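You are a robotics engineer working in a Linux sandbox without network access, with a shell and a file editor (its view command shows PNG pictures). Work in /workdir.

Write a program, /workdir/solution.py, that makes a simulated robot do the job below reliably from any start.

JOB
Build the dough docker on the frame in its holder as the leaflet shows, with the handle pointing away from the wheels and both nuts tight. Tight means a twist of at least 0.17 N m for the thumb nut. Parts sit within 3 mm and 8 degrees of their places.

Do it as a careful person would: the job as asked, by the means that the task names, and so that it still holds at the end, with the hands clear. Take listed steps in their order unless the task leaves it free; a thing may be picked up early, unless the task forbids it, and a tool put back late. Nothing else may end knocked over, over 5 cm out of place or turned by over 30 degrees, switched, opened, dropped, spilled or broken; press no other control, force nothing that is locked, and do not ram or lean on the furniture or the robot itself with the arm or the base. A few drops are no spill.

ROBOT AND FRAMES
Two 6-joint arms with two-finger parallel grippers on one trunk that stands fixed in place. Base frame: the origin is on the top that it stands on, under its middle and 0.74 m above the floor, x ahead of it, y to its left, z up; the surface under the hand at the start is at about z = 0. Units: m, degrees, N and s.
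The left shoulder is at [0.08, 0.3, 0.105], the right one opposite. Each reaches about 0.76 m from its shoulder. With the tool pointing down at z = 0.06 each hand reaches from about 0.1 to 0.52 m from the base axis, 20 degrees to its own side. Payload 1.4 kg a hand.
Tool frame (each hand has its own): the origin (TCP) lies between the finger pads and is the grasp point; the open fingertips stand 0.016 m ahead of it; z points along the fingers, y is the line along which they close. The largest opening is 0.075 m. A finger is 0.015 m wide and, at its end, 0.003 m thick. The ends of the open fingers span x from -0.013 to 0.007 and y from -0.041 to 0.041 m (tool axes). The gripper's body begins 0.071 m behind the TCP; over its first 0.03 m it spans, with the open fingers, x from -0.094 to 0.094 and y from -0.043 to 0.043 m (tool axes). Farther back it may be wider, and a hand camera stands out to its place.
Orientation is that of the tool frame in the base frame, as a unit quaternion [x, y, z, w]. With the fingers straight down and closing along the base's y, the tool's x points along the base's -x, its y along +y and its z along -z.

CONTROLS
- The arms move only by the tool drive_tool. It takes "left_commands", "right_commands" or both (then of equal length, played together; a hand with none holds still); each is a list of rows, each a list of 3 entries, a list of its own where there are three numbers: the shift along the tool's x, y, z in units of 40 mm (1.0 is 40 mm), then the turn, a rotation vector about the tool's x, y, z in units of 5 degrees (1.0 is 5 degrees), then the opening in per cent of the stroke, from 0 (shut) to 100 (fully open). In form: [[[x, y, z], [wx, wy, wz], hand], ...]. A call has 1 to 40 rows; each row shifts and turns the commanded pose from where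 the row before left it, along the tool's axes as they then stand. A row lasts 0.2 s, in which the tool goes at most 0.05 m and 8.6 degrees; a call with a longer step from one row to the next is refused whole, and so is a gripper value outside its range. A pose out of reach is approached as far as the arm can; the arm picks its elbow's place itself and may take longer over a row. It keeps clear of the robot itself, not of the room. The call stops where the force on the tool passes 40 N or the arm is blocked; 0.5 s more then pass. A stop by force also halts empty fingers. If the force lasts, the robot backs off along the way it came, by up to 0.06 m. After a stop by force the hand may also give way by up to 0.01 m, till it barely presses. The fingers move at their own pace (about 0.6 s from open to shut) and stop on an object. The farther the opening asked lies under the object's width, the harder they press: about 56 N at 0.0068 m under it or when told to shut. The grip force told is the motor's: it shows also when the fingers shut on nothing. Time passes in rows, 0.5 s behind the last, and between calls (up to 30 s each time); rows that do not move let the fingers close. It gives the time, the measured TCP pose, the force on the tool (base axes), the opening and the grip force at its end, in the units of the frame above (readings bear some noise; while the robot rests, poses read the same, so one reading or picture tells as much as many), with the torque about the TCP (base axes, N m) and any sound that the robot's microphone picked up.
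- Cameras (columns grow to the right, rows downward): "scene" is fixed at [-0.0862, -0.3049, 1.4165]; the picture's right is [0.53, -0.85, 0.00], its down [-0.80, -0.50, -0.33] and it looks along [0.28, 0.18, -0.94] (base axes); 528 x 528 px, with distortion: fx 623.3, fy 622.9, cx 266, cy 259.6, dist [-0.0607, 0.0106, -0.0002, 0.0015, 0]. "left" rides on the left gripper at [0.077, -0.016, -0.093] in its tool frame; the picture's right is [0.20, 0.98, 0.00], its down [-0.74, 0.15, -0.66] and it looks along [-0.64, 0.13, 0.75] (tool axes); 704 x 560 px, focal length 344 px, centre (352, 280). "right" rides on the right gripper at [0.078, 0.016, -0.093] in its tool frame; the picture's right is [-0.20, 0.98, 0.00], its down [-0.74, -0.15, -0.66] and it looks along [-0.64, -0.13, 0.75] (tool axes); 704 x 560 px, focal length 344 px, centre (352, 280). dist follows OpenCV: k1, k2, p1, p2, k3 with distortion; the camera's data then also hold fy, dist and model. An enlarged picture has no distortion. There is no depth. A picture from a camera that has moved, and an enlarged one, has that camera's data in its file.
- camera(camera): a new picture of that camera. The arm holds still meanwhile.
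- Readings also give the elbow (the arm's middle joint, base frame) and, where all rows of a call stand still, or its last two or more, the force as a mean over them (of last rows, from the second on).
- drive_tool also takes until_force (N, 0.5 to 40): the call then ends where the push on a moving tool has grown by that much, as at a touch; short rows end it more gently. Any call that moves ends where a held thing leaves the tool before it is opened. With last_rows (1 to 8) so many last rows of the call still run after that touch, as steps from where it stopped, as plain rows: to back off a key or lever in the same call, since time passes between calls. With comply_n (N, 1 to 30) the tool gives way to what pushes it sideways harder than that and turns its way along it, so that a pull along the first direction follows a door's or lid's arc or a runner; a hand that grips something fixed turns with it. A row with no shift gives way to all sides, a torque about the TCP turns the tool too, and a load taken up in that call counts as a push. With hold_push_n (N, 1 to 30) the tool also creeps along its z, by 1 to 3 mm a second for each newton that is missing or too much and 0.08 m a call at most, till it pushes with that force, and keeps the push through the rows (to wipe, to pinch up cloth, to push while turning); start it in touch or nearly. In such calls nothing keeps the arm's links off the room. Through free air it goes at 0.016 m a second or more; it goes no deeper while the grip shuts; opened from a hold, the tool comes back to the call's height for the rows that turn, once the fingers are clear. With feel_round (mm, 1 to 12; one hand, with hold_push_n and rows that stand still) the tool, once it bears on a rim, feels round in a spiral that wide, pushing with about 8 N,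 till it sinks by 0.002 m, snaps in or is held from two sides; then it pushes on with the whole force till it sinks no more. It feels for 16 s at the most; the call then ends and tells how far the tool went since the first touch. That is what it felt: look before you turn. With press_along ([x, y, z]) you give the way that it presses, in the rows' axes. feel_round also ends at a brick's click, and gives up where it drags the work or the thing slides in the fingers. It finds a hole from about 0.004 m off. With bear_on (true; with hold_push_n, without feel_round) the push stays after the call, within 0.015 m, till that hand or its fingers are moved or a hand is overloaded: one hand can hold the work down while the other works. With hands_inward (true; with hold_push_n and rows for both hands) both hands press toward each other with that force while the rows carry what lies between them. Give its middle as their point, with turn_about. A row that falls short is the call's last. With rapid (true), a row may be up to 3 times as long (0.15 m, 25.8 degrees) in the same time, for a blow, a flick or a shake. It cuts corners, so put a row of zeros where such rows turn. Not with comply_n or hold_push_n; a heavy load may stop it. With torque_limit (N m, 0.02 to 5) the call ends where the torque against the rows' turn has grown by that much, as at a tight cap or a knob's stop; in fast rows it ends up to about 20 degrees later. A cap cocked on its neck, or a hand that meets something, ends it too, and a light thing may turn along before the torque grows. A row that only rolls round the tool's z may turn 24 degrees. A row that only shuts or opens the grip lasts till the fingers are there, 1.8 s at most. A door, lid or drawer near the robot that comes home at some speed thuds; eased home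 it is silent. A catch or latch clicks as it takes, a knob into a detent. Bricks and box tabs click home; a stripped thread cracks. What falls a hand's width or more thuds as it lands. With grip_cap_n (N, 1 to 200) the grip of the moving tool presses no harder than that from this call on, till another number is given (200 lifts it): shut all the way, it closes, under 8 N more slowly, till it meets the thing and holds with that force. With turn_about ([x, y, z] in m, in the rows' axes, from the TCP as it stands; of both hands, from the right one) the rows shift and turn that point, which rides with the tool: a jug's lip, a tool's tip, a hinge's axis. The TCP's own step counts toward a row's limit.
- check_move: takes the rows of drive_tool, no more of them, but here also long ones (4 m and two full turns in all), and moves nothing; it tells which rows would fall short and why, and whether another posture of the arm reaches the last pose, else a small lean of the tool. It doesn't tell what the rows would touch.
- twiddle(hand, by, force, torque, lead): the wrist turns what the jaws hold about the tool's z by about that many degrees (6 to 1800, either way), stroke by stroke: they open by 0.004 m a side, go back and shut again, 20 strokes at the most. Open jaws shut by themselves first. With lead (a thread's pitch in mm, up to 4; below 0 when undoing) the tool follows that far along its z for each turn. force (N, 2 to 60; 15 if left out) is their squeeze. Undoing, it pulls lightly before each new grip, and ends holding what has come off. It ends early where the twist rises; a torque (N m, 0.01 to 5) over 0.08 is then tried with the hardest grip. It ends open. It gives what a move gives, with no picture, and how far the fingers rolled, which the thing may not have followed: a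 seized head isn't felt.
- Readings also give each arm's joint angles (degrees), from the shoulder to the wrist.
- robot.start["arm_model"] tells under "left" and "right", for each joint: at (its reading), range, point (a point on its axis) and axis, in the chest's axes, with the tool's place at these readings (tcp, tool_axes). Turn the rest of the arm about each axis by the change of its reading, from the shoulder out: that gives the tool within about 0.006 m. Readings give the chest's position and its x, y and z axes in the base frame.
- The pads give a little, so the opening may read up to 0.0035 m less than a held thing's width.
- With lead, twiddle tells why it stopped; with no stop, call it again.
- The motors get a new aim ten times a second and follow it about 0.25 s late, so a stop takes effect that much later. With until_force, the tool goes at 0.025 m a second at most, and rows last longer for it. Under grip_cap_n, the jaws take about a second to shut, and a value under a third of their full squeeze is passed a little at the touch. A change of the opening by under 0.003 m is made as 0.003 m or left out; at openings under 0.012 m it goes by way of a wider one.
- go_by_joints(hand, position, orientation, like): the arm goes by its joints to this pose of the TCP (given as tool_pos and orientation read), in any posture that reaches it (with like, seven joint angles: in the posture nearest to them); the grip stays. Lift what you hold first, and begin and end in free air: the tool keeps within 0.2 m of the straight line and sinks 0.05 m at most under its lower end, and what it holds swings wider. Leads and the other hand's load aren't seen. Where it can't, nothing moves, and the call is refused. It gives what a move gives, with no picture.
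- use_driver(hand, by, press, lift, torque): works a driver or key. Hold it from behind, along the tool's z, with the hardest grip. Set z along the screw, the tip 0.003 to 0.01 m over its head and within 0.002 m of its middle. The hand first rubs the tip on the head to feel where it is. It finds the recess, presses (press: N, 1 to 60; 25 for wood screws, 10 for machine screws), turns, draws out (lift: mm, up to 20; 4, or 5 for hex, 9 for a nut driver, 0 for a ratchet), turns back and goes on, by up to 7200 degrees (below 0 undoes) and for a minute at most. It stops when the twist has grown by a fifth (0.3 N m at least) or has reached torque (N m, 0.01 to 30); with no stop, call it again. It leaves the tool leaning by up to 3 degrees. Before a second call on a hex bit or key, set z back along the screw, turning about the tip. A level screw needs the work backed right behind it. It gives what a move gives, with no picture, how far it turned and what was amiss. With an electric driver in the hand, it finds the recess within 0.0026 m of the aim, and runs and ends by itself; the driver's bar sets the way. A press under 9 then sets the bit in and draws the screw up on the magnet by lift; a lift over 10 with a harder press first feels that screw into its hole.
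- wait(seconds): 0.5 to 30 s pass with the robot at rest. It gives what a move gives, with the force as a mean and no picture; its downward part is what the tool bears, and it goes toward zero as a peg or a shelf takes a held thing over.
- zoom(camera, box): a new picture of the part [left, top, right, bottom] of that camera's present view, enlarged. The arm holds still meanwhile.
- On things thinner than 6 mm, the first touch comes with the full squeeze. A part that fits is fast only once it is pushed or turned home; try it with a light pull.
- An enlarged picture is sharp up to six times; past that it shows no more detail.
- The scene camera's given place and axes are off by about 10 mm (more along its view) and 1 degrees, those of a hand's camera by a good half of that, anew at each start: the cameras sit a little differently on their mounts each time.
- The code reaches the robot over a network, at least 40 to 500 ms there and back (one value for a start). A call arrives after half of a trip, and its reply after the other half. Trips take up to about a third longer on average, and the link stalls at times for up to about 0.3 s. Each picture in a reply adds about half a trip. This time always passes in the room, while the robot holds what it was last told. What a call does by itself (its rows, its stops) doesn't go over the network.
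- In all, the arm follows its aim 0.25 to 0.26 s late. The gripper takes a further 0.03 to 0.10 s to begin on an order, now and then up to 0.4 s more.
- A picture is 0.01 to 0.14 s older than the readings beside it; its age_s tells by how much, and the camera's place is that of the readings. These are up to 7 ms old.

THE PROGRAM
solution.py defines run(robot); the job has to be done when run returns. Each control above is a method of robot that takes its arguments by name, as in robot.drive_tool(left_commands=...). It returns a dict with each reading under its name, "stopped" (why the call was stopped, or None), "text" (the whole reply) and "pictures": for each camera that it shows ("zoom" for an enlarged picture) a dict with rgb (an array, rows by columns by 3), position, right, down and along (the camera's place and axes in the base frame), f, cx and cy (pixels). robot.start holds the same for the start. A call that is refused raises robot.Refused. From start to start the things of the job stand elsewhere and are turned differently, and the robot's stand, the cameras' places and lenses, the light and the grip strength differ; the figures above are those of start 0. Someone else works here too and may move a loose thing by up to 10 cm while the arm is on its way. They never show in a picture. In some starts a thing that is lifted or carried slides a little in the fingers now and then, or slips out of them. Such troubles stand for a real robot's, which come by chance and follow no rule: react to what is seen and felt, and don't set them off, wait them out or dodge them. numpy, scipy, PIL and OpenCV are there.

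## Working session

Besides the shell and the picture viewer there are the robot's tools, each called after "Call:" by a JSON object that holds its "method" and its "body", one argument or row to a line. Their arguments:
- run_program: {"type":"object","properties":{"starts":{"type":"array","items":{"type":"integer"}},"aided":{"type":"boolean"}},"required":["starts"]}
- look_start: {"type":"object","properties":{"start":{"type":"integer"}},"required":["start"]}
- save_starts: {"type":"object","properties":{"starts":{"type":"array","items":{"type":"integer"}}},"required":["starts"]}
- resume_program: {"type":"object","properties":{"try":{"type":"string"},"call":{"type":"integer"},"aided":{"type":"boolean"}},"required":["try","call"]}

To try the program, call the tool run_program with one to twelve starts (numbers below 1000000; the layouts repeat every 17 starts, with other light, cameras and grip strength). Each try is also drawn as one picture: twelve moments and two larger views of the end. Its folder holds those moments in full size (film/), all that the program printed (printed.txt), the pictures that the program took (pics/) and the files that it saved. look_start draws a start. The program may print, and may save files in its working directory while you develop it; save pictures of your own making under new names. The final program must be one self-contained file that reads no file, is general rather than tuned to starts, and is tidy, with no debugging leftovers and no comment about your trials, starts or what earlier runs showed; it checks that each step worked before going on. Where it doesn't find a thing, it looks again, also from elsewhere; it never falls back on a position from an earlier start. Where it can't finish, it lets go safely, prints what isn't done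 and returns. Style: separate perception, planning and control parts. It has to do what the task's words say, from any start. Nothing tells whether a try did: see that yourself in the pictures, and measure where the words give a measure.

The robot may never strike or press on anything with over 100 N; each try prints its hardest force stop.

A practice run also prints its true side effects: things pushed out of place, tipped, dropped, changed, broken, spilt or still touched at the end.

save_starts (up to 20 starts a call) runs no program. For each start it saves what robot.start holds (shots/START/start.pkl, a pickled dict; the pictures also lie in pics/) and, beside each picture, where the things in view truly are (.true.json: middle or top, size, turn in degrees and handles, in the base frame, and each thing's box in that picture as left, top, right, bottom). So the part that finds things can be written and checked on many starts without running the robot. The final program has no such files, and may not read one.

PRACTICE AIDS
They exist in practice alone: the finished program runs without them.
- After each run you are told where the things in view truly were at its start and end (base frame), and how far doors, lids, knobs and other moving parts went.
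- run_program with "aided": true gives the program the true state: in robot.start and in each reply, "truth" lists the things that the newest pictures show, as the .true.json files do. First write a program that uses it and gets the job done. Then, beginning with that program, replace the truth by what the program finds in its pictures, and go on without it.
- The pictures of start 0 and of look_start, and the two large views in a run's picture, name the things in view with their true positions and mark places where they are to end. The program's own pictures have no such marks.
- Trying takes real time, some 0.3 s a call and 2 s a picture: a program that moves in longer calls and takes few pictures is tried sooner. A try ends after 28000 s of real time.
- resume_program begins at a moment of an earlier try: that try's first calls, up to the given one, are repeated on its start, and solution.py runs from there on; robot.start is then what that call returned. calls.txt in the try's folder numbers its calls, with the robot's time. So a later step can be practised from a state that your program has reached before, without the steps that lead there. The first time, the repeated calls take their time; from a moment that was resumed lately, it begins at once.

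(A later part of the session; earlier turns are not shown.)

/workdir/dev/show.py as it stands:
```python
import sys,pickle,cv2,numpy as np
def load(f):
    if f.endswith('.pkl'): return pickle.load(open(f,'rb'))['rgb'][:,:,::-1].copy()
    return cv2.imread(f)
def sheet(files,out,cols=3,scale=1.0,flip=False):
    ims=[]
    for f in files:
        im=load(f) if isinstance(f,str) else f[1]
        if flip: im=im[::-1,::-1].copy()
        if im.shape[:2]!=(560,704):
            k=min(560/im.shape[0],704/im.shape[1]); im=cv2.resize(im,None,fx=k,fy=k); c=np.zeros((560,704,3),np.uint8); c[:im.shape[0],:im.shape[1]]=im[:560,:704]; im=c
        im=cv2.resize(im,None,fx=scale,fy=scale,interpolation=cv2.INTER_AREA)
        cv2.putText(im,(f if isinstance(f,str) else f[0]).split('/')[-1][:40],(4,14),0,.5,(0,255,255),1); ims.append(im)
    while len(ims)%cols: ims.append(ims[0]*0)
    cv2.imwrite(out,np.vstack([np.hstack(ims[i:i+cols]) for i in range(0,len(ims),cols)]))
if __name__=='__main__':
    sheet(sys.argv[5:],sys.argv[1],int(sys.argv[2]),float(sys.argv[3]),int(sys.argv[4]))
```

```bash
cd /workdir; grep -n "def thread_on" -A52 runs/011_start0/solution.py | cut -c1-200; ls runs/01[2-5]*/; cut -c1-190 runs/013_start9/log.txt | head -30;  cut -c1-190 runs/014_start0/log.txt | grep -A32 "PLAN handle" | head -60; grep -v "^ *[0-9]* *[0-9]* *settle" runs/018_start11/log.txt | cut -c1-200 | tail -48
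```

```text
1358:    def thread_on(self, hand, transfer, step):
1359-        seat = inverse(self.scene.frame) @ transfer.goal
1360-        frame = self.scene.frame
1361-
1362-        def tool_at(height):
1363-            return frame @ raised(seat, (height - step.z) * MM) @ inverse(hand.hold)
1364-
1365-        self.go(hand, tool_at(STUD_TOP + APPROACH))
1366-        frame = self.aim_at_post(hand, hand.tool @ hand.hold)
1367-        hand.glide(tool_at(STUD_TOP + 5), 0.3)
1368-        hand.settle(tool_at(STUD_TOP + 5), point=hand.hold[:3, 3])
1369-        frame = self.aim_at_post(hand, hand.tool @ hand.hold)
1370-        hand.glide(tool_at(SHOULDER + 4), 0.2)
1371-        hand.settle(tool_at(SHOULDER + 4), point=hand.hold[:3, 3])
1372-        frame = self.aim_at_post(hand, hand.tool @ hand.hold)
1373-        lowest = step.z + free_descent(self.room(hand), step, tool_at(step.z)[None])[0][0] / MM
1374-        height = SHOULDER + 4
1375-        while height > lowest:
1376-            height = max(lowest, height - (10 if height > SHOULDER - 10 else 35))
1377-            stopped = hand.follow(hand.line(tool_at(height)), 0.2)
1378-            note("down", height, stopped, (hand.tool - tool_at(height))[:3, 3] / MM, hand.opening, hand.reply[hand.side + "_wrist_force"])  # DBG
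1379-            if stopped or (hand.tool - tool_at(height))[2, 3] > 4 * MM:
1380-                break
1381-        self.aim_at_post(hand, hand.tool @ hand.hold)
1382-        hand.open_to(step.kind.width + RELEASE_PLAY)
1383-        note("released", [l for l in hand.reply["text"].splitlines() if "sound" in l or "heard" in l])  # DBG
1384-        thing, hand.held = hand.held, None
1385-        thing.pose = self.scene.frame @ seat
1386-        self.scene.mounted.append(thing)
1387-        hand.glide(tool_at(STUD_TOP + 12))
1388-        shot = hand.look(thing.middle, 2)
1389-        note("ended", versus(step.kind, thing.pose))  # DBG
1390-        draw(shot, [], "end")  # DBG
1391-
1392-    def set_down(self, hand, transfer):
1393-        put = transfer.goal @ inverse(hand.hold)
1394-        self.go(hand, raised(put, HOVER))
1395-        hand.glide(raised(put, 1 * MM))
1396-        hand.open_to(hand.held.kind.width + FINGER_PLAY)
1397-        thing, hand.held = hand.held, None
1398-        thing.pose = transfer.goal
1399-        self.scene.loose.append(thing)
1400-        hand.glide(raised(put, HOVER))
1401-
1402-    def do(self, step):
1403-        while True:
1404-            rooms = [Room(hand.arm, self.scene, self.other(hand).arm,
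1405-                          self.other(hand).arm.joints_for(self.parking(self.other(hand).arm))) for hand in self.hands]
1406-            transfer = plan_transfer(rooms, [thing for thing in self.scene.loose if thing.kind is step.kind], step)
1407-            hand = self.hands[transfer.arm is self.hands[1].arm]
1408-            note("PLAN", step, hand.side, transfer.thing.pose[:2, 3], ht(transfer.pick), ht(transfer.goal @ transfer.grip), round(transfer.cost, 1), transfer.mounts)  # DBG
1409-            self.park(self.other(hand))
1410-            self.take(hand, transfer)
runs/012_start0/:
calls.txt
film
film.png
log.txt
pics
printed.txt
solution.py

runs/013_start0/:
calls.txt
film
film.png
log.txt
pics
printed.txt
self.pkl
solution.py
start.pkl

runs/013_start9/:
calls.txt
film
film.png
log.txt
pics
printed.txt
self.pkl
solution.py
start.pkl

runs/014_start0/:
calls.txt
cp
dbg
film
film.png
log.txt
pics
printed.txt
solution.py

runs/015_start0/:
calls.txt
cp
dbg
film
film.png
log.txt
pics
printed.txt
solution.py
   3     5 0 left hand would fall short: row 32, 33, 34, 35, 36, 37, 38, 39, 40 (row 32: the arm would meet the robot's body; short by 0.012 m and 3.0 degrees; no clear posture reaches the l
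  33     5 30 left hand would fall short: row 22, 23, 24, 25, 26, 27, 28, 29, 30, 31, 32, 33, 34, 35, 36, 37, 38, 39, 40 (row 22: the arm would meet the robot's body; short by 0.007 m and 1.
  63     5 60 every row is in reach 1798074471.87
  93     5 90 left hand would fall short: row 39, 40 (row 39: the arm would meet the robot's body; short by 0.013 m and 2.0 degrees; no clear posture reaches the last pose from here) 1798074
 123     5 120 every row is in reach 1798074503.75
 153     5 150 every row is in reach 1798074520.87
 183     5 180 every row is in reach 1798074536.76
 213     5 210 every row is in reach 1798074553.37
 243     5 240 left hand would fall short: row 24, 25, 26, 27, 28, 29, 30, 31, 32, 33, 34, 35, 36, 37, 38, 39, 40 (row 24: the arm would meet the robot's body; short by 0.004 m and 1.0 degre
 273     5 270 left hand would fall short: row 32, 33, 34, 35, 36, 37, 38, 39, 40 (row 32: the arm would meet the robot's body; short by 0.005 m and 1.0 degrees; no clear posture reaches the
 303     5 300 left hand would fall short: row 18, 19, 20, 21, 22, 23, 24, 25, 26, 27, 28, 29, 30, 31, 32, 33, 34, 35, 36, 37, 38, 39, 40 (row 18: the arm would meet the robot's body; short 
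 333     5 0 every row is in reach 1798074618.32
 363     5 30 every row is in reach 1798074635.12
 393     5 60 every row is in reach 1798074652.6
 423     5 90 every row is in reach 1798074671.61
 453     5 120 every row is in reach 1798074693.12
 483     5 150 right hand would fall short: row 20, 21, 22, 23, 24, 25, 26, 27, 28, 29, 30, 31, 32, 33, 34, 35, 36, 37, 38, 39, 40 (row 20: the arm would meet the robot's body; short by 0.00
 513     5 180 right hand would fall short: row 33, 37 (row 33: the arm would meet the robot's body; short by 0.003 m and 0.0 degrees; no clear posture reaches the last pose from here; it do
 543     5 210 every row is in reach 1798074750.06
 573     5 240 right hand would fall short: row 40 (row 40: the arm would meet the robot's body; short by 0.014 m and 2.0 degrees; no clear posture reaches the last pose from here; it does w
 603     5 270 every row is in reach 1798074787.07
 633     5 300 every row is in reach 1798074805.51
 392   421 PLAN handle on the square post, 43 mm up right [ 0.41 -0.19] -82/30 90/30 6.5 True
 394   428 sight handle 0.73 246 [ 0.38 -2.5   0.59] 1.92 est-true [-0.05 -2.24 -0.82] yaw 0.7 true tilt 0 est 1.9
 400   434 at pick [ 1.23 -0.84  0.29] [1.6, 0.8, 1.0]
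 401   436 gripped 25.6 21.6
 403   437 held 0.61 220 [ 2.2  -0.98 -0.41] [0.08 1.97 0.56] [0.17 0.06 0.06 0.15 0.09 0.07] est-true [-0.23  0.08 -0.89] yaw 1.2 true tilt 1 est 2.2
 403   437 checkpoint held 403
 405   443 held 0.61 255 [0.03 0.16 0.1 ] [ 0.38 -0.04 -0.11] [0.23 0.09 0.09 0.23 0.09 0.05] est-true [ 8.59  8.51 31.03] yaw 0.8 true tilt 7 est 13.3
 405   443 frame 0.25 153 [ 1.76  0.32 -2.62] [-0.62 -0.48 -1.5 ] est-true [ 2.75  0.22 -2.12] yaw -1.4 true tilt 0 est 0.8
 412   449 held 0.61 255 [ 0.43 -0.28  0.12] [-0.53 -0.04  0.06] [0.22 0.09 0.09 0.23 0.1  0.05] est-true [-1.56  1.36 -0.72] yaw 0.5 true tilt 1 est 0.4
 412   449 frame 0.44 9 [ 1.91 -0.04  0.03] [-0.08  0.01 -0.57] est-true [3.39 0.3  0.53] yaw -0.5 true tilt 0 est 0.1
 419   455 held 0.6 255 [-0.19  0.04 -0.03] [-0.04  0.05  0.  ] [0.22 0.09 0.09 0.24 0.1  0.05] est-true [ 1.04 -0.13 -1.54] yaw 0.6 true tilt 1 est 0.3
 419   455 frame 0.59 25 [-2.32  0.18 -0.04] [ 0.41 -0.04  0.33] est-true [-0.4   0.48  0.46] yaw 0.4 true tilt 0 est 0.4
 420   455 held 0.59 255 [0.   0.09 0.01] [ 0.22  0.01 -0.03] [0.23 0.09 0.09 0.24 0.1  0.05] est-true [ 1.06 -0.14 -1.53] yaw 0.5 true tilt 1 est 0.4
 420   455 frame 0.62 25 [-2.28  0.17 -0.05] [ 0.4  -0.04  0.17] est-true [-0.37  0.47  0.45] yaw 0.2 true tilt 0 est 0.4
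 421   456 released []
 423   458 ended est-true [  1.67   2.33 -55.  ] yaw 0.1 true tilt 7 est 0.0
 423   458 checkpoint ready 423
 423   458 PLAN sleeve on the square post, 69 mm up right [ 0.37 -0.41] -18/30 40/30 0.0 True
 425   462 sight sleeve 0.78 208 [ 1.29 -4.27  1.91] 1.44 est-true [ 1.29 -3.73  2.4 ] yaw 0.0 true tilt 0 est 1.4
 431   468 at pick [ 0.47 -0.15  1.69] [-0.9, 0.2, -0.5]
 432   470 gripped 0.0 42.6
 434   472 held 0.09 143 [-1.26 -5.75  0.06] [ 2.35  4.92 -0.  ] [0.3  0.1  0.16 0.2  0.59 3.98] est-true [-3.38 26.11 36.35] yaw -0.0 true tilt 0 est 5.6
 434   472 checkpoint held 434
 436   475 held 0.15 83 [ 4.01 -2.98  4.16] [ 0.17 -3.53 -0.02] [0.85 0.2  0.5  0.65 2.12 3.98] est-true [ -1.14 -63.29 218.12] yaw 0.0 true tilt 0 est 14.1
 436   475 frame 0.21 142 [ 0.1  0.8 -0.4] [-0.96  0.86  0.39] est-true [0.79 1.9  0.11] yaw 0.5 true tilt 0 est 1.3
 443   483 held 0.23 158 [ 0.51  0.27 -4.15] [ 4.5  -0.98 -0.02] [0.26 0.14 0.12 0.24 0.32 3.98] est-true [  2.06   2.42 129.35] yaw 0.0 true tilt 0 est 6.0
 443   483 frame 0.39 250 [-0.8   1.49 -1.41] [-0.17 -0.29  0.36] est-true [ 0.6   1.56 -0.91] yaw 0.4 true tilt 0 est 0.3
 450   489 held 0.18 167 [ 2.    4.24 -2.64] [7.52 5.92 0.01] [0.47 0.13 0.1  0.25 0.4  3.98] est-true [  2.59   6.4  112.8 ] yaw -0.0 true tilt 0 est 9.6
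 450   489 frame 0.46 237 [-0.85 -0.82 -0.79] [ 0.44  0.32 -0.48] est-true [ 1.09 -0.2  -0.28] yaw -0.4 true tilt 0 est 0.5
 451   492 down 127.0 None [8.11 4.6  0.21] 0.0 [2.1, 2.7, 2.3]
 452   493 down 125.04 None [9.04 5.15 0.5 ] 0.0 [1.7, 1.1, 2.2]
 453   493 held 0.21 163 [-2.1   7.51 -2.41] [ 3.76 -2.65 -0.  ] [0.33 0.09 0.11 0.25 0.43 3.98] est-true [  2.71   8.95 102.4 ] yaw 0.0 true tilt 0 est 5.3
 453   493 frame 0.37 193 [-0.49  1.47 -2.49] [ 0.5  -0.65 -0.69] est-true [ 1.5   1.22 -1.98] yaw -0.6 true tilt 0 est 0.8
 154   364 turned 12 None [ 0.35  1.21 -2.84] 22.4 [0.0, -0.01, 0.18] nut [451 -27 151] y137 t2 | frame [468 -44  82] y-46 t2
 155   369 back None 141.0 [ 2.17  0.7  -2.68] 50.5 [0.0, -0.05, -0.07] nut [449 -24 149] y137 t0 | frame [467 -43  81] y-46 t0
 156   369 look 0 0.58 0.61 [-25.8  -0.1 141.1] lean [-0.3  0.3] moved [-0.41 -0.01 -0.36] [-0.89 -0.57 -0.26]
 156   369 checkpoint turning 156
 157   378 turned 12 None [-0.57  2.21 -1.52] 22.4 [0.0, 0.02, 0.19] nut [447 -26 149] y136 t1 | frame [466 -43  82] y-46 t1
 158   383 back None 141 [ 2.17  1.48 -2.25] 50.5 [-0.05, -0.05, -0.06] nut [449 -24 149] y136 t0 | frame [467 -43  81] y-46 t0
 159   383 look 0 0.58 0.62 [-25.6  -0.2 141.3] lean [-0.   0.2] moved [-0.18  1.06  0.15] [-0.08 -0.14 -0.44]
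 160   392 turned 12 None [ 2.25  1.11 -0.47] 22.4 [-0.01, -0.03, 0.1] nut [447 -26 149] y134 t1 | frame [466 -43  82] y-46 t1
 161   397 back None 141 [ 0.96  1.39 -2.52] 50.3 [-0.06, 0.01, -0.08] nut [449 -24 149] y134 t0 | frame [467 -43  81] y-46 t0
 162   397 look 0 0.61 0.6 [-25.5  -0.3 141.3] lean [-0.1  0.4] moved [-0.27  0.4  -0.24] [ 0.08 -0.05  0.09]
 163   406 turned 12 None [ 1.35  2.71 -0.51] 22.4 [-0.03, -0.08, 0.04] nut [447 -26 149] y133 t1 | frame [466 -43  82] y-46 t1
 164   412 back None 141 [ 2.37 -0.17 -3.35] 50.3 [0.04, 0.01, -0.06] nut [448 -24 149] y133 t0 | frame [467 -42  81] y-46 t0
 165   412 look 0 0.6 0.63 [-25.7  -0.2 141.3] lean [-0.1  0.2] moved [-0.04 -0.28  0.32] [-0.15  0.09 -0.09]
 166   421   !stopped stopped in row 28 (right hand): the held thing left the tool; the commanded pose is now the measured one | clock: 421.1 left_tool_pos: [0.2462, 0.4147, 0.2132] left_orientation: 
 166   421   > stopped in row 28 (right hand): the held thing left the tool; the commanded pose is now the measured one
 166   421 turned 20 stopped in row 28 (right hand): the held thing left the tool; the commanded pose is now the measured one [0. 0. 0.] 0.0 [0.03, 0.02, 0.01] nut [440 -25 150] y131 t3 | frame [463 -
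 167   426 back None 141 [ 3.33 -0.11  1.12] 49.8 [-0.02, -0.03, -0.04] 
 168   426 look 0 0.21 0.05 [-26.   -0.  135.3] lean [ 0.1 -0. ] moved [-3.53 -2.42 -6.4 ] [ 0.7  -1.2   0.77]
 169   436 turned 20 None [ 2.35 -0.03  2.14] 0.0 [0.02, 0.01, 0.08] 
 170   442 back None 141 [ 2.8  -0.73  2.07] 50.0 [-0.04, -0.04, -0.05] 
 171   442 look 0 0.21 0.05 [-26.   -0.1 137. ] lean [-0.1 -0.2] moved [-8.65 -6.49 -3.24] [ 2.47 -2.32 -0.53]
 172   451 turned 30 None [ 2.53 -0.09  2.86] 0.0 [0.04, 0.03, 0.08] 
 173   456 back None 141 [ 3.9  -1.12  2.12] 49.6 [-0.03, -0.05, -0.06] 
 174   456 look 0 0.16 0.01 [-26.   -0.  137.9] lean [0.  0.1] moved [ 1.79  1.44 -4.4 ] [ 0.4   0.38 -0.47]
 175   465 turned 30 None [ 3.35 -0.66  1.6 ] 0.0 [0.1, 0.03, 0.07] 
 176   470 back None 141 [ 3.36 -1.27  0.59] 49.8 [-0.05, -0.06, -0.07] 
 177   470 look 0 0.18 0.01 [-25.9   0.  138.2] lean [ 0. -0.] moved [ 2.54  1.69 -3.45] [-0.55 -0.44 -0.9 ]
 178   479 turned 45 None [ 2.16 -1.36  1.54] 0.0 [0.03, 0.06, 0.09] 
 179   484 back None 141 [ 3.04 -1.15  1.92] 50.0 [0.05, 0.06, -0.05] 
 180   484 look 0 0.18 0.01 [-26.   -0.  139.7] lean [-0.1  0. ] moved [ 0.52  3.09 -4.36] [-1.26 -0.74  0.61]
 181   492 turned 45 None [ 2.72 -0.62  1.97] 0.0 [-0.04, 0.0, 0.03] 
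 182   498 back None 141 [ 3.53 -1.22  1.62] 49.8 [-0.04, -0.06, -0.08] 
 183   498 look 0 0.18 0.03 [-26.1  -0.1 137.9] lean [-0.1 -0. ] moved [-5.25 -9.86 -1.97] [ 3.09 -2.05  0.12]
 184   505 turned 60 None [ 2.04 -0.84  2.79] 0.0 [0.02, -0.02, 0.04] 
 185   511 back None 141 [ 2.18 -0.54  1.78] 50.5 [-0.04, -0.04, -0.06] 
 186   511 look 0 0.16 0.01 [-26.   -0.1 138.1] lean [ 0.1 -0. ] moved [ 0.13 -1.2  -4.08] [ 0.23 -0.32  0.2 ]
 187   518 turned 60 None [ 2.16 -1.54  2.96] 0.0 [0.05, 0.02, 0.03] 
 188   524 back None 141 [ 2.98 -2.41  2.12] 50.0 [0.0, 0.07, -0.03] 
 189   524 look 0 0.17 0.01 [-26.    0.  144.3] lean [0.  0.1] moved [1.91 2.   1.9 ] [-0.07  0.77  0.46]
 190   529 turned 60 None [ 2.7  -1.73  2.53] 0.0 [0.06, 0.05, 0.11] 
 191   534 back None 144.0 [ 2.48 -2.15  2.12] 50.3 [-0.02, -0.07, -0.1] 
 192   540 turned 60 None [ 2.07 -0.91  2.67] 0.0 [0.03, 0.03, 0.07] 
 193   545 back None 143.6 [ 3.14 -2.6   1.36] 50.3 [-0.08, 0.08, -0.11] 
 194   551 turned 60 None [ 2.08 -1.88  2.62] 0.0 [0.04, 0.03, 0.06] 
 195   556 back None 143.3 [ 2.05 -1.67  1.55] 50.3 [0.01, -0.01, -0.08] 
 196   561 turned 60 None [ 2.26 -2.69  3.21] 0.0 [0.05, 0.01, 0.09] 
 197   567 back None 142.9 [ 1.3  -2.22  1.4 ] 49.6 [-0.06, -0.04, -0.07] 
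 198   567 look 0 0.18 0.01 [-26.1  -0.  140.2] lean [-0. -0.] moved [ 2.6   2.35 -4.02] [-0.94  0.92 -0.6 ]
```

```bash
cd /workdir/dev; cat x2.py x3.py; cat t19.py t20.py; python - <<'EOF'
import pickle
for n in (0,9):
    d=pickle.load(open(f'/workdir/runs/013_start{n}/self.pkl','rb')); print(len(d)); print(d[0]); print(d[5])
EOF
python show.py /tmp/s.png 3 0.8 1 ../runs/007_start2/left_s3.pkl ../runs/007_start2/right_s5.pkl ../runs/007_start5/left_s5.pkl ../runs/007_start5/right_s3.pkl ../runs/007_start11/right_s5.pkl ../runs/007_start5/left_s3.pkl
```

```text
def experiment(job, state):
    hand = job.hands[0]
    step = leaflet_steps()[4]
    rooms = [job.room(h) for h in job.hands]
    tr = plan_transfer(rooms, [t for t in job.scene.loose if t.kind is step.kind], step)
    job.go(hand, raised(tr.pick, HOVER))
    note(hand.reply['text']); note(hand.joints, (hand.tool - raised(tr.pick, HOVER))[:3, 3] / MM)
    st = inverse(hand.aim) @ hand.arm.reading(hand.arm.joints_for(tr.pick))
    r = hand.robot.check_move(left_commands=[[(st[:3, 3] / .04 / 4).tolist(), [0, 0, 0], 50]] * 4)
    note(r)
    hand.glide(tr.pick)
    note(hand.reply['text']); note(hand.joints, hand.arm.joints_for(tr.pick))
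def experiment(job, state):
    seed = int(abs(job.hands[0].reading[0, 3]) * 1e4); rng = np.random.default_rng(seed); out = []
    for hand in job.hands:
        hand.travel([hand.arm.joints_for(job.parking(hand.arm))])
    for hand in job.hands:
        arm = hand.arm; q0 = hand.joints; other = job.other(hand).joints
        for k in range(330):
            while True:
                mode = rng.random()
                if mode < .6:
                    a = rng.uniform(-140, 60) * arm.outward; p = np.append(arm.base[:2], 0) + direction(a) * rng.uniform(.06, .26) + UP * rng.uniform(.0, .2) * rng.random()
                elif mode < .85:
                    p = direction(rng.uniform(-100, 100)) * rng.uniform(0, .16) + UP * rng.uniform(0, .2); a = heading_of(p - arm.base)
                else:
                    p = np.array([rng.uniform(.05, .35), -arm.outward * rng.uniform(.15, .4), rng.uniform(0, .25)]); a = heading_of(p - arm.base)
                q = arm.read_joints(tool_pose(p, a + rng.normal() * 45, rng.uniform(-50, 60)))
                if arm.slack(q) > 1: break
            s = np.r_[0, np.linspace(.1, .5, 6), np.linspace(.515, 1, 34)]
            Q = q0 + s[:, None] * (q - q0); P = arm.reading(Q)
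            rows = [[((inverse(a) @ b)[:3, 3] / .04).tolist(), (turn_vector((inverse(a) @ b)[:3, :3]) / 5).tolist(), 100] for a, b in zip(P, P[1:])]
            try: r = hand.robot.check_move(**{hand.side + '_commands': rows})
            except Exception as e: note('refused', e); continue
            out.append(dict(side=hand.side, Q=Q, text=r['text'], other=other))
            if k % 30 == 0: pickle.dump(out, open('self.pkl', 'wb')); note(k, r['text'][:200], time.time())
    pickle.dump(out, open('self.pkl', 'wb'))
from t13 import *
for n in (0,2,3,12,15,11):
    st=pk(f'/workdir/shots/{n}/start.pkl'); arms=[Arm(h,st) for h in ('left','right')]; s=true_scene(truth_of(n)); s.loose=[]
    if s.frame is None: continue
    steps=leaflet_steps(); s.mounted=[Thing(x.kind,s.frame@x.seat) for x in steps]
    print('layout',n,s.frame[:2,3],yaw_of(s.frame))
    for k in (-2,-1):
      nut=s.mounted[k]
      for a,b in (arms,arms[::-1]):
        room=Room(a,s,b,park(b)); P,C=grips(NUT); H=np.arange(-180,180,5.)
        tools=np.array([upright(nut.pose[:3,3],h) for h in H])[None]@P[:,None]
        c=np.maximum(room.cost(tools,31,nut),room.cost(lifted(tools,[.01])[...,0,:,:],31,nut)); out=''
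        for t,row in zip(range(-50,61,5),c):
            ok=H[row<7]
            if t in(30,35,40,45,50,55,60) and len(ok): out+=' %d:[%d..%d]%d'%(t,ok.min(),ok.max(),len(ok)*5)
        print('  ',k,a.side,out)
from dv import *
load_src(globals(),'g')
out=[]
for f,kind in (('014_start0/dbg/0374_held',SLEEVE),('014_start0/dbg/0376_aim',SLEEVE),('015_start0/dbg/0501_held',NUT)):
    d,v=dbgview(globals(),'../runs/'+f+'.pkl'); T=d['poses'][0]; mid=carried(T,UP*kind.height*MM*.7)
    ax=d['cit'][:3,:3].T@[0,1,0]; best=[]
    for a in range(-14,15,2):
        G=turned_about(T,mid,turn(ax*a)); fit=locate(kind.shape,v,G,trust(.004,.3,.3),.002); best.append((a,fit))
    print(f,[(a,round(x.support,2),round(lean_of(d['camera']@x.pose))) for a,x in best])
    a,fit=max(best,key=lambda b:b[1].support)
    out+=[('raw',overlay(globals(),v,[(kind.shape,fit.pose)],2,40,.5))]
    v.blind.solids=[]
sheet(out,'/tmp/s.png',3,.9,True)
660
{'side': 'left', 'Q': array([[ 34.02406178, -25.24385493, 104.75949475,  70.51565637,
         -1.87536509,   3.40711434],
       [ 24.78763523, -25.5710464 , 110.44451762,  65.25379449,
         -6.88184652,   8.55083713],
       [ 17.398494  , -25.83279957, 114.99253592,  61.04430499,
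        -10.88703167,  12.66581536],
       [ 10.00935277, -26.09455275, 119.54055422,  56.83481549,
        -14.89221682,  16.78079359],
       [  2.62021153, -26.35630592, 124.08857252,  52.62532599,
        -18.89740197,  20.89577182],
       [ -4.7689297 , -26.6180591 , 128.63659082,  48.41583649,
        -22.90258712,  25.01075005],
       [-12.15807094, -26.87981227, 133.18460912,  44.20634699,
        -26.90777226,  29.12572828],
       [-13.54353492, -26.92889099, 134.03736256,  43.41706771,
        -27.65874448,  29.8972867 ],
       [-14.90100973, -26.97697822, 134.87288865,  42.64373347,
        -28.39454554,  30.65325808],
       [-16.25848454, -27.02506545, 135.70841473,  41.87039922,
        -29.1303466 ,  31.40922946],
       [-17.61595935, -27.07315268, 136.54394082,  41.09706498,
        -29.86614766,  32.16520084],
       [-18.97343416, -27.12123991, 137.37946691,  40.32373073,
        -30.60194872,  32.92117222],
       [-20.33090897, -27.16932715, 138.214993  ,  39.55039649,
        -31.33774978,  33.6771436 ],
       [-21.68838378, -27.21741438, 139.05051909,  38.77706224,
        -32.07355084,  34.43311498],
       [-23.04585859, -27.26550161, 139.88604518,  38.003728  ,
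        -32.8093519 ,  35.18908636],
       [-24.4033334 , -27.31358884, 140.72157127,  37.23039375,
        -33.54515296,  35.94505773],
       [-25.76080821, -27.36167607, 141.55709736,  36.45705951,
        -34.28095401,  36.70102911],
       [-27.11828302, -27.4097633 , 142.39262345,  35.68372526,
        -35.01675507,  37.45700049],
       [-28.47575783, -27.45785053, 143.22814954,  34.91039102,
        -35.75255613,  38.21297187],
       [-29.83323264, -27.50593776, 144.06367563,  34.13705677,
        -36.48835719,  38.96894325],
       [-31.19070745, -27.55402499, 144.89920172,  33.36372253,
        -37.22415825,  39.72491463],
       [-32.54818226, -27.60211222, 145.73472781,  32.59038828,
        -37.95995931,  40.48088601],
       [-33.90565707, -27.65019946, 146.5702539 ,  31.81705404,
        -38.69576037,  41.23685739],
       [-35.26313188, -27.69828669, 147.40577999,  31.04371979,
        -39.43156143,  41.99282877],
       [-36.62060669, -27.74637392, 148.24130607,  30.27038555,
        -40.16736249,  42.74880015],
       [-37.9780815 , -27.79446115, 149.07683216,  29.4970513 ,
        -40.90316355,  43.50477153],
       [-39.33555631, -27.84254838, 149.91235825,  28.72371706,
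        -41.63896461,  44.26074291],
       [-40.69303112, -27.89063561, 150.74788434,  27.95038281,
        -42.37476567,  45.01671429],
       [-42.05050593, -27.93872284, 151.58341043,  27.17704856,
        -43.11056673,  45.77268567],
       [-43.40798074, -27.98681007, 152.41893652,  26.40371432,
        -43.84636779,  46.52865705],
       [-44.76545555, -28.0348973 , 153.25446261,  25.63038007,
        -44.58216885,  47.28462843],
       [-46.12293036, -28.08298453, 154.0899887 ,  24.85704583,
        -45.31796991,  48.04059981],
       [-47.48040517, -28.13107177, 154.92551479,  24.08371158,
        -46.05377097,  48.79657119],
       [-48.83787998, -28.179159  , 155.76104088,  23.31037734,
        -46.78957202,  49.55254257],
       [-50.19535479, -28.22724623, 156.59656697,  22.53704309,
        -47.52537308,  50.30851395],
       [-51.5528296 , -28.27533346, 157.43209306,  21.76370885,
        -48.26117414,  51.06448533],
       [-52.91030441, -28.32342069, 158.26761915,  20.9903746 ,
        -48.9969752 ,  51.8204567 ],
       [-54.26777922, -28.37150792, 159.10314524,  20.21704036,
        -49.73277626,  52.57642808],
       [-55.62525403, -28.41959515, 159.93867133,  19.44370611,
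        -50.46857732,  53.33239946],
       [-56.98272884, -28.46768238, 160.77419741,  18.67037187,
        -51.20437838,  54.08837084],
       [-58.34020365, -28.51576961, 161.6097235 ,  17.89703762,
        -51.94017944,  54.84434222]]), 'text': 'every row is in reach', 'other': array([-34.75756114, -25.14221235, 104.02832182,  71.46243444,
         2.47070022,  -4.362873  ])}
{'side': 'left', 'Q': array([[ 3.40240618e+01, -2.52438549e+01,  1.04759495e+02,
         7.05156564e+01, -1.87536509e+00,  3.40711434e+00],
       [ 2.09846907e+01, -2.58217441e+01,  1.09002729e+02,
         7.11005564e+01, -3.02976650e-01,  7.77782072e+00],
       [ 1.05531938e+01, -2.62840554e+01,  1.12397317e+02,
         7.15684764e+01,  9.54934101e-01,  1.12743858e+01],
       [ 1.21696903e-01, -2.67463667e+01,  1.15791904e+02,
         7.20363964e+01,  2.21284485e+00,  1.47709509e+01],
       [-1.03098000e+01, -2.72086780e+01,  1.19186492e+02,
         7.25043164e+01,  3.47075560e+00,  1.82675160e+01],
       [-2.07412969e+01, -2.76709894e+01,  1.22581080e+02,
         7.29722364e+01,  4.72866636e+00,  2.17640811e+01],
       [-3.11727938e+01, -2.81333007e+01,  1.25975667e+02,
         7.34401564e+01,  5.98657711e+00,  2.52606462e+01],
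       [-3.31286994e+01, -2.82199841e+01,  1.26612152e+02,
         7.35278914e+01,  6.22243537e+00,  2.59162522e+01],
       [-3.50450918e+01, -2.83049162e+01,  1.27235779e+02,
         7.36138540e+01,  6.45352882e+00,  2.65586136e+01],
       [-3.69614843e+01, -2.83898484e+01,  1.27859406e+02,
         7.36998166e+01,  6.68462228e+00,  2.72009750e+01],
       [-3.88778767e+01, -2.84747806e+01,  1.28483033e+02,
         7.37857791e+01,  6.91571573e+00,  2.78433364e+01],
       [-4.07942691e+01, -2.85597128e+01,  1.29106660e+02,
         7.38717417e+01,  7.14680918e+00,  2.84856978e+01],
       [-4.27106615e+01, -2.86446450e+01,  1.29730287e+02,
         7.39577043e+01,  7.37790263e+00,  2.91280592e+01],
       [-4.46270539e+01, -2.87295772e+01,  1.30353914e+02,
         7.40436669e+01,  7.60899609e+00,  2.97704205e+01],
       [-4.65434464e+01, -2.88145094e+01,  1.30977541e+02,
         7.41296294e+01,  7.84008954e+00,  3.04127819e+01],
       [-4.84598388e+01, -2.88994416e+01,  1.31601168e+02,
         7.42155920e+01,  8.07118299e+00,  3.10551433e+01],
       [-5.03762312e+01, -2.89843738e+01,  1.32224794e+02,
         7.43015546e+01,  8.30227644e+00,  3.16975047e+01],
       [-5.22926236e+01, -2.90693060e+01,  1.32848421e+02,
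         7.43875172e+01,  8.53336990e+00,  3.23398661e+01],
       [-5.42090160e+01, -2.91542382e+01,  1.33472048e+02,
         7.44734797e+01,  8.76446335e+00,  3.29822275e+01],
       [-5.61254085e+01, -2.92391704e+01,  1.34095675e+02,
         7.45594423e+01,  8.99555680e+00,  3.36245889e+01],
       [-5.80418009e+01, -2.93241026e+01,  1.34719302e+02,
         7.46454049e+01,  9.22665025e+00,  3.42669503e+01],
       [-5.99581933e+01, -2.94090348e+01,  1.35342929e+02,
         7.47313675e+01,  9.45774371e+00,  3.49093117e+01],
       [-6.18745857e+01, -2.94939670e+01,  1.35966556e+02,
         7.48173300e+01,  9.68883716e+00,  3.55516731e+01],
       [-6.37909781e+01, -2.95788991e+01,  1.36590183e+02,
         7.49032926e+01,  9.91993061e+00,  3.61940345e+01],
       [-6.57073706e+01, -2.96638313e+01,  1.37213810e+02,
         7.49892552e+01,  1.01510241e+01,  3.68363959e+01],
       [-6.76237630e+01, -2.97487635e+01,  1.37837436e+02,
         7.50752178e+01,  1.03821175e+01,  3.74787573e+01],
       [-6.95401554e+01, -2.98336957e+01,  1.38461063e+02,
         7.51611804e+01,  1.06132110e+01,  3.81211186e+01],
       [-7.14565478e+01, -2.99186279e+01,  1.39084690e+02,
         7.52471429e+01,  1.08443044e+01,  3.87634800e+01],
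       [-7.33729402e+01, -3.00035601e+01,  1.39708317e+02,
         7.53331055e+01,  1.10753979e+01,  3.94058414e+01],
       [-7.52893327e+01, -3.00884923e+01,  1.40331944e+02,
         7.54190681e+01,  1.13064913e+01,  4.00482028e+01],
       [-7.72057251e+01, -3.01734245e+01,  1.40955571e+02,
         7.55050307e+01,  1.15375848e+01,  4.06905642e+01],
       [-7.91221175e+01, -3.02583567e+01,  1.41579198e+02,
         7.55909932e+01,  1.17686782e+01,  4.13329256e+01],
       [-8.10385099e+01, -3.03432889e+01,  1.42202825e+02,
         7.56769558e+01,  1.19997717e+01,  4.19752870e+01],
       [-8.29549023e+01, -3.04282211e+01,  1.42826451e+02,
         7.57629184e+01,  1.22308651e+01,  4.26176484e+01],
       [-8.48712948e+01, -3.05131533e+01,  1.43450078e+02,
         7.58488810e+01,  1.24619586e+01,  4.32600098e+01],
       [-8.67876872e+01, -3.05980855e+01,  1.44073705e+02,
         7.59348435e+01,  1.26930520e+01,  4.39023712e+01],
       [-8.87040796e+01, -3.06830177e+01,  1.44697332e+02,
         7.60208061e+01,  1.29241455e+01,  4.45447326e+01],
       [-9.06204720e+01, -3.07679499e+01,  1.45320959e+02,
         7.61067687e+01,  1.31552389e+01,  4.51870940e+01],
       [-9.25368644e+01, -3.08528820e+01,  1.45944586e+02,
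         7.61927313e+01,  1.33863324e+01,  4.58294554e+01],
       [-9.44532569e+01, -3.09378142e+01,  1.46568213e+02,
         7.62786939e+01,  1.36174258e+01,  4.64718167e+01],
       [-9.63696493e+01, -3.10227464e+01,  1.47191840e+02,
         7.63646564e+01,  1.38485193e+01,  4.71141781e+01]]), 'text': "left hand would fall short: row 23, 24, 25, 26, 27, 28, 29, 30, 31, 32, 33, 34, 35, 36, 37, 38, 39, 40 (row 23: the arm would meet the robot's body; short by 0.004 m and 4.0 degrees; no clear posture reaches the last pose from here)", 'other': array([-34.75756114, -25.14221235, 104.02832182,  71.46243444,
         2.47070022,  -4.362873  ])}
660
{'side': 'left', 'Q': array([[ 3.41704605e+01, -2.49490987e+01,  1.03849300e+02,
         7.13747385e+01, -2.01170553e+00,  3.63615457e+00],
       [ 1.98738721e+01, -1.97217942e+01,  1.02662658e+02,
         7.15230763e+01, -9.24141587e-01,  6.82827496e+00],
       [ 8.43660130e+00, -1.55399507e+01,  1.01713344e+02,
         7.16417465e+01, -5.40904367e-02,  9.38197127e+00],
       [-3.00066947e+00, -1.13581071e+01,  1.00764031e+02,
         7.17604168e+01,  8.15960714e-01,  1.19356676e+01],
       [-1.44379402e+01, -7.17626356e+00,  9.98147170e+01,
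         7.18790870e+01,  1.68601186e+00,  1.44893639e+01],
       [-2.58752110e+01, -2.99442001e+00,  9.88654034e+01,
         7.19977573e+01,  2.55606302e+00,  1.70430602e+01],
       [-3.73124818e+01,  1.18742354e+00,  9.79160898e+01,
         7.21164275e+01,  3.42611417e+00,  1.95967565e+01],
       [-3.94569700e+01,  1.97151921e+00,  9.77380934e+01,
         7.21386782e+01,  3.58924876e+00,  2.00755746e+01],
       [-4.15581353e+01,  2.73977456e+00,  9.75636930e+01,
         7.21604793e+01,  3.74908770e+00,  2.05447195e+01],
       [-4.36593006e+01,  3.50802990e+00,  9.73892926e+01,
         7.21822805e+01,  3.90892664e+00,  2.10138645e+01],
       [-4.57604659e+01,  4.27628525e+00,  9.72148922e+01,
         7.22040817e+01,  4.06876558e+00,  2.14830095e+01],
       [-4.78616311e+01,  5.04454060e+00,  9.70404918e+01,
         7.22258828e+01,  4.22860453e+00,  2.19521544e+01],
       [-4.99627964e+01,  5.81279595e+00,  9.68660913e+01,
         7.22476840e+01,  4.38844347e+00,  2.24212994e+01],
       [-5.20639617e+01,  6.58105130e+00,  9.66916909e+01,
         7.22694852e+01,  4.54828241e+00,  2.28904444e+01],
       [-5.41651270e+01,  7.34930665e+00,  9.65172905e+01,
         7.22912863e+01,  4.70812135e+00,  2.33595893e+01],
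       [-5.62662922e+01,  8.11756200e+00,  9.63428901e+01,
         7.23130875e+01,  4.86796030e+00,  2.38287343e+01],
       [-5.83674575e+01,  8.88581735e+00,  9.61684897e+01,
         7.23348886e+01,  5.02779924e+00,  2.42978793e+01],
       [-6.04686228e+01,  9.65407270e+00,  9.59940892e+01,
         7.23566898e+01,  5.18763818e+00,  2.47670242e+01],
       [-6.25697880e+01,  1.04223280e+01,  9.58196888e+01,
         7.23784910e+01,  5.34747712e+00,  2.52361692e+01],
       [-6.46709533e+01,  1.11905834e+01,  9.56452884e+01,
         7.24002921e+01,  5.50731607e+00,  2.57053142e+01],
       [-6.67721186e+01,  1.19588387e+01,  9.54708880e+01,
         7.24220933e+01,  5.66715501e+00,  2.61744591e+01],
       [-6.88732839e+01,  1.27270941e+01,  9.52964876e+01,
         7.24438945e+01,  5.82699395e+00,  2.66436041e+01],
       [-7.09744491e+01,  1.34953494e+01,  9.51220871e+01,
         7.24656956e+01,  5.98683289e+00,  2.71127491e+01],
       [-7.30756144e+01,  1.42636048e+01,  9.49476867e+01,
         7.24874968e+01,  6.14667184e+00,  2.75818940e+01],
       [-7.51767797e+01,  1.50318601e+01,  9.47732863e+01,
         7.25092979e+01,  6.30651078e+00,  2.80510390e+01],
       [-7.72779450e+01,  1.58001155e+01,  9.45988859e+01,
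         7.25310991e+01,  6.46634972e+00,  2.85201839e+01],
       [-7.93791102e+01,  1.65683708e+01,  9.44244854e+01,
         7.25529003e+01,  6.62618866e+00,  2.89893289e+01],
       [-8.14802755e+01,  1.73366262e+01,  9.42500850e+01,
         7.25747014e+01,  6.78602761e+00,  2.94584739e+01],
       [-8.35814408e+01,  1.81048815e+01,  9.40756846e+01,
         7.25965026e+01,  6.94586655e+00,  2.99276188e+01],
       [-8.56826061e+01,  1.88731369e+01,  9.39012842e+01,
         7.26183038e+01,  7.10570549e+00,  3.03967638e+01],
       [-8.77837713e+01,  1.96413922e+01,  9.37268838e+01,
         7.26401049e+01,  7.26554443e+00,  3.08659088e+01],
       [-8.98849366e+01,  2.04096476e+01,  9.35524833e+01,
         7.26619061e+01,  7.42538337e+00,  3.13350537e+01],
       [-9.19861019e+01,  2.11779029e+01,  9.33780829e+01,
         7.26837072e+01,  7.58522232e+00,  3.18041987e+01],
       [-9.40872671e+01,  2.19461583e+01,  9.32036825e+01,
         7.27055084e+01,  7.74506126e+00,  3.22733437e+01],
       [-9.61884324e+01,  2.27144136e+01,  9.30292821e+01,
         7.27273096e+01,  7.90490020e+00,  3.27424886e+01],
       [-9.82895977e+01,  2.34826690e+01,  9.28548817e+01,
         7.27491107e+01,  8.06473914e+00,  3.32116336e+01],
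       [-1.00390763e+02,  2.42509243e+01,  9.26804812e+01,
         7.27709119e+01,  8.22457809e+00,  3.36807786e+01],
       [-1.02491928e+02,  2.50191797e+01,  9.25060808e+01,
         7.27927131e+01,  8.38441703e+00,  3.41499235e+01],
       [-1.04593094e+02,  2.57874350e+01,  9.23316804e+01,
         7.28145142e+01,  8.54425597e+00,  3.46190685e+01],
       [-1.06694259e+02,  2.65556904e+01,  9.21572800e+01,
         7.28363154e+01,  8.70409491e+00,  3.50882135e+01],
       [-1.08795424e+02,  2.73239457e+01,  9.19828795e+01,
         7.28581165e+01,  8.86393386e+00,  3.55573584e+01]]), 'text': "left hand would fall short: row 32, 33, 34, 35, 36, 37, 38, 39, 40 (row 32: the arm would meet the robot's body; short by 0.012 m and 3.0 degrees; no clear posture reaches the last pose from here)", 'other': array([-34.39403259, -24.62814416, 103.48948025,  71.54296512,
         2.15007262,  -4.08536352])}
{'side': 'left', 'Q': array([[ 34.17046053, -24.94909866, 103.84929996,  71.37473848,
         -2.01170553,   3.63615457],
       [ 33.45127907, -26.65160312, 109.70500004,  66.59017419,
         -2.16286387,   3.75533814],
       [ 32.8759339 , -28.01360669, 114.38956011,  62.76252276,
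         -2.28379054,   3.850685  ],
       [ 32.30058873, -29.37561025, 119.07412018,  58.93487133,
         -2.40471721,   3.94603186],
       [ 31.72524356, -30.73761382, 123.75868025,  55.10721991,
         -2.52564388,   4.04137871],
       [ 31.14989838, -32.09961739, 128.44324032,  51.27956848,
         -2.64657055,   4.13672557],
       [ 30.57455321, -33.46162096, 133.12780039,  47.45191705,
         -2.76749723,   4.23207243],
       [ 30.466676  , -33.71699663, 134.0061554 ,  46.7342324 ,
         -2.79017098,   4.24994996],
       [ 30.36097811, -33.96721319, 134.86676587,  46.03104644,
         -2.81238667,   4.26746634],
       [ 30.25528023, -34.21742976, 135.72737634,  45.32786048,
         -2.83460237,   4.28498271],
       [ 30.14958235, -34.46764632, 136.58798681,  44.62467451,
         -2.85681806,   4.30249908],
       [ 30.04388447, -34.71786289, 137.44859727,  43.92148855,
         -2.87903376,   4.32001546],
       [ 29.93818659, -34.96807945, 138.30920774,  43.21830259,
         -2.90124946,   4.33753183],
       [ 29.83248871, -35.21829602, 139.16981821,  42.51511662,
         -2.92346515,   4.3550482 ],
       [ 29.72679082, -35.46851258, 140.03042868,  41.81193066,
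         -2.94568085,   4.37256458],
       [ 29.62109294, -35.71872915, 140.89103914,  41.1087447 ,
         -2.96789654,   4.39008095],
       [ 29.51539506, -35.96894571, 141.75164961,  40.40555873,
         -2.99011224,   4.40759732],
       [ 29.40969718, -36.21916228, 142.61226008,  39.70237277,
         -3.01232793,   4.4251137 ],
       [ 29.3039993 , -36.46937884, 143.47287054,  38.99918681,
         -3.03454363,   4.44263007],
       [ 29.19830142, -36.71959541, 144.33348101,  38.29600084,
         -3.05675932,   4.46014644],
       [ 29.09260353, -36.96981197, 145.19409148,  37.59281488,
         -3.07897502,   4.47766282],
       [ 28.98690565, -37.22002854, 146.05470195,  36.88962892,
         -3.10119071,   4.49517919],
       [ 28.88120777, -37.4702451 , 146.91531241,  36.18644295,
         -3.12340641,   4.51269556],
       [ 28.77550989, -37.72046167, 147.77592288,  35.48325699,
         -3.14562211,   4.53021194],
       [ 28.66981201, -37.97067823, 148.63653335,  34.78007103,
         -3.1678378 ,   4.54772831],
       [ 28.56411413, -38.2208948 , 149.49714382,  34.07688506,
         -3.1900535 ,   4.56524468],
       [ 28.45841624, -38.47111136, 150.35775428,  33.3736991 ,
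         -3.21226919,   4.58276106],
       [ 28.35271836, -38.72132792, 151.21836475,  32.67051314,
         -3.23448489,   4.60027743],
       [ 28.24702048, -38.97154449, 152.07897522,  31.96732717,
         -3.25670058,   4.6177938 ],
       [ 28.1413226 , -39.22176105, 152.93958568,  31.26414121,
         -3.27891628,   4.63531018],
       [ 28.03562472, -39.47197762, 153.80019615,  30.56095525,
         -3.30113197,   4.65282655],
       [ 27.92992684, -39.72219418, 154.66080662,  29.85776928,
         -3.32334767,   4.67034292],
       [ 27.82422895, -39.97241075, 155.52141709,  29.15458332,
         -3.34556336,   4.6878593 ],
       [ 27.71853107, -40.22262731, 156.38202755,  28.45139736,
         -3.36777906,   4.70537567],
       [ 27.61283319, -40.47284388, 157.24263802,  27.74821139,
         -3.38999476,   4.72289204],
       [ 27.50713531, -40.72306044, 158.10324849,  27.04502543,
         -3.41221045,   4.74040842],
       [ 27.40143743, -40.97327701, 158.96385896,  26.34183947,
         -3.43442615,   4.75792479],
       [ 27.29573955, -41.22349357, 159.82446942,  25.6386535 ,
         -3.45664184,   4.77544116],
       [ 27.19004166, -41.47371014, 160.68507989,  24.93546754,
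         -3.47885754,   4.79295754],
       [ 27.08434378, -41.7239267 , 161.54569036,  24.23228158,
         -3.50107323,   4.81047391],
       [ 26.9786459 , -41.97414327, 162.40630082,  23.52909562,
         -3.52328893,   4.82799028]]), 'text': "left hand would fall short: row 18, 19, 20, 22, 23, 24, 26, 27, 28, 29, 31, 32, 33, 34, 35, 36, 37, 38, 40 (row 18: the arm would meet the robot's body; short by 0.003 m and 0.0 degrees; no clear posture reaches the last pose from here; it does with the tool turned by [11.0, 4.0, 9.0] degrees about the base axes)", 'other': array([-34.39403259, -24.62814416, 103.48948025,  71.54296512,
         2.15007262,  -4.08536352])}
```

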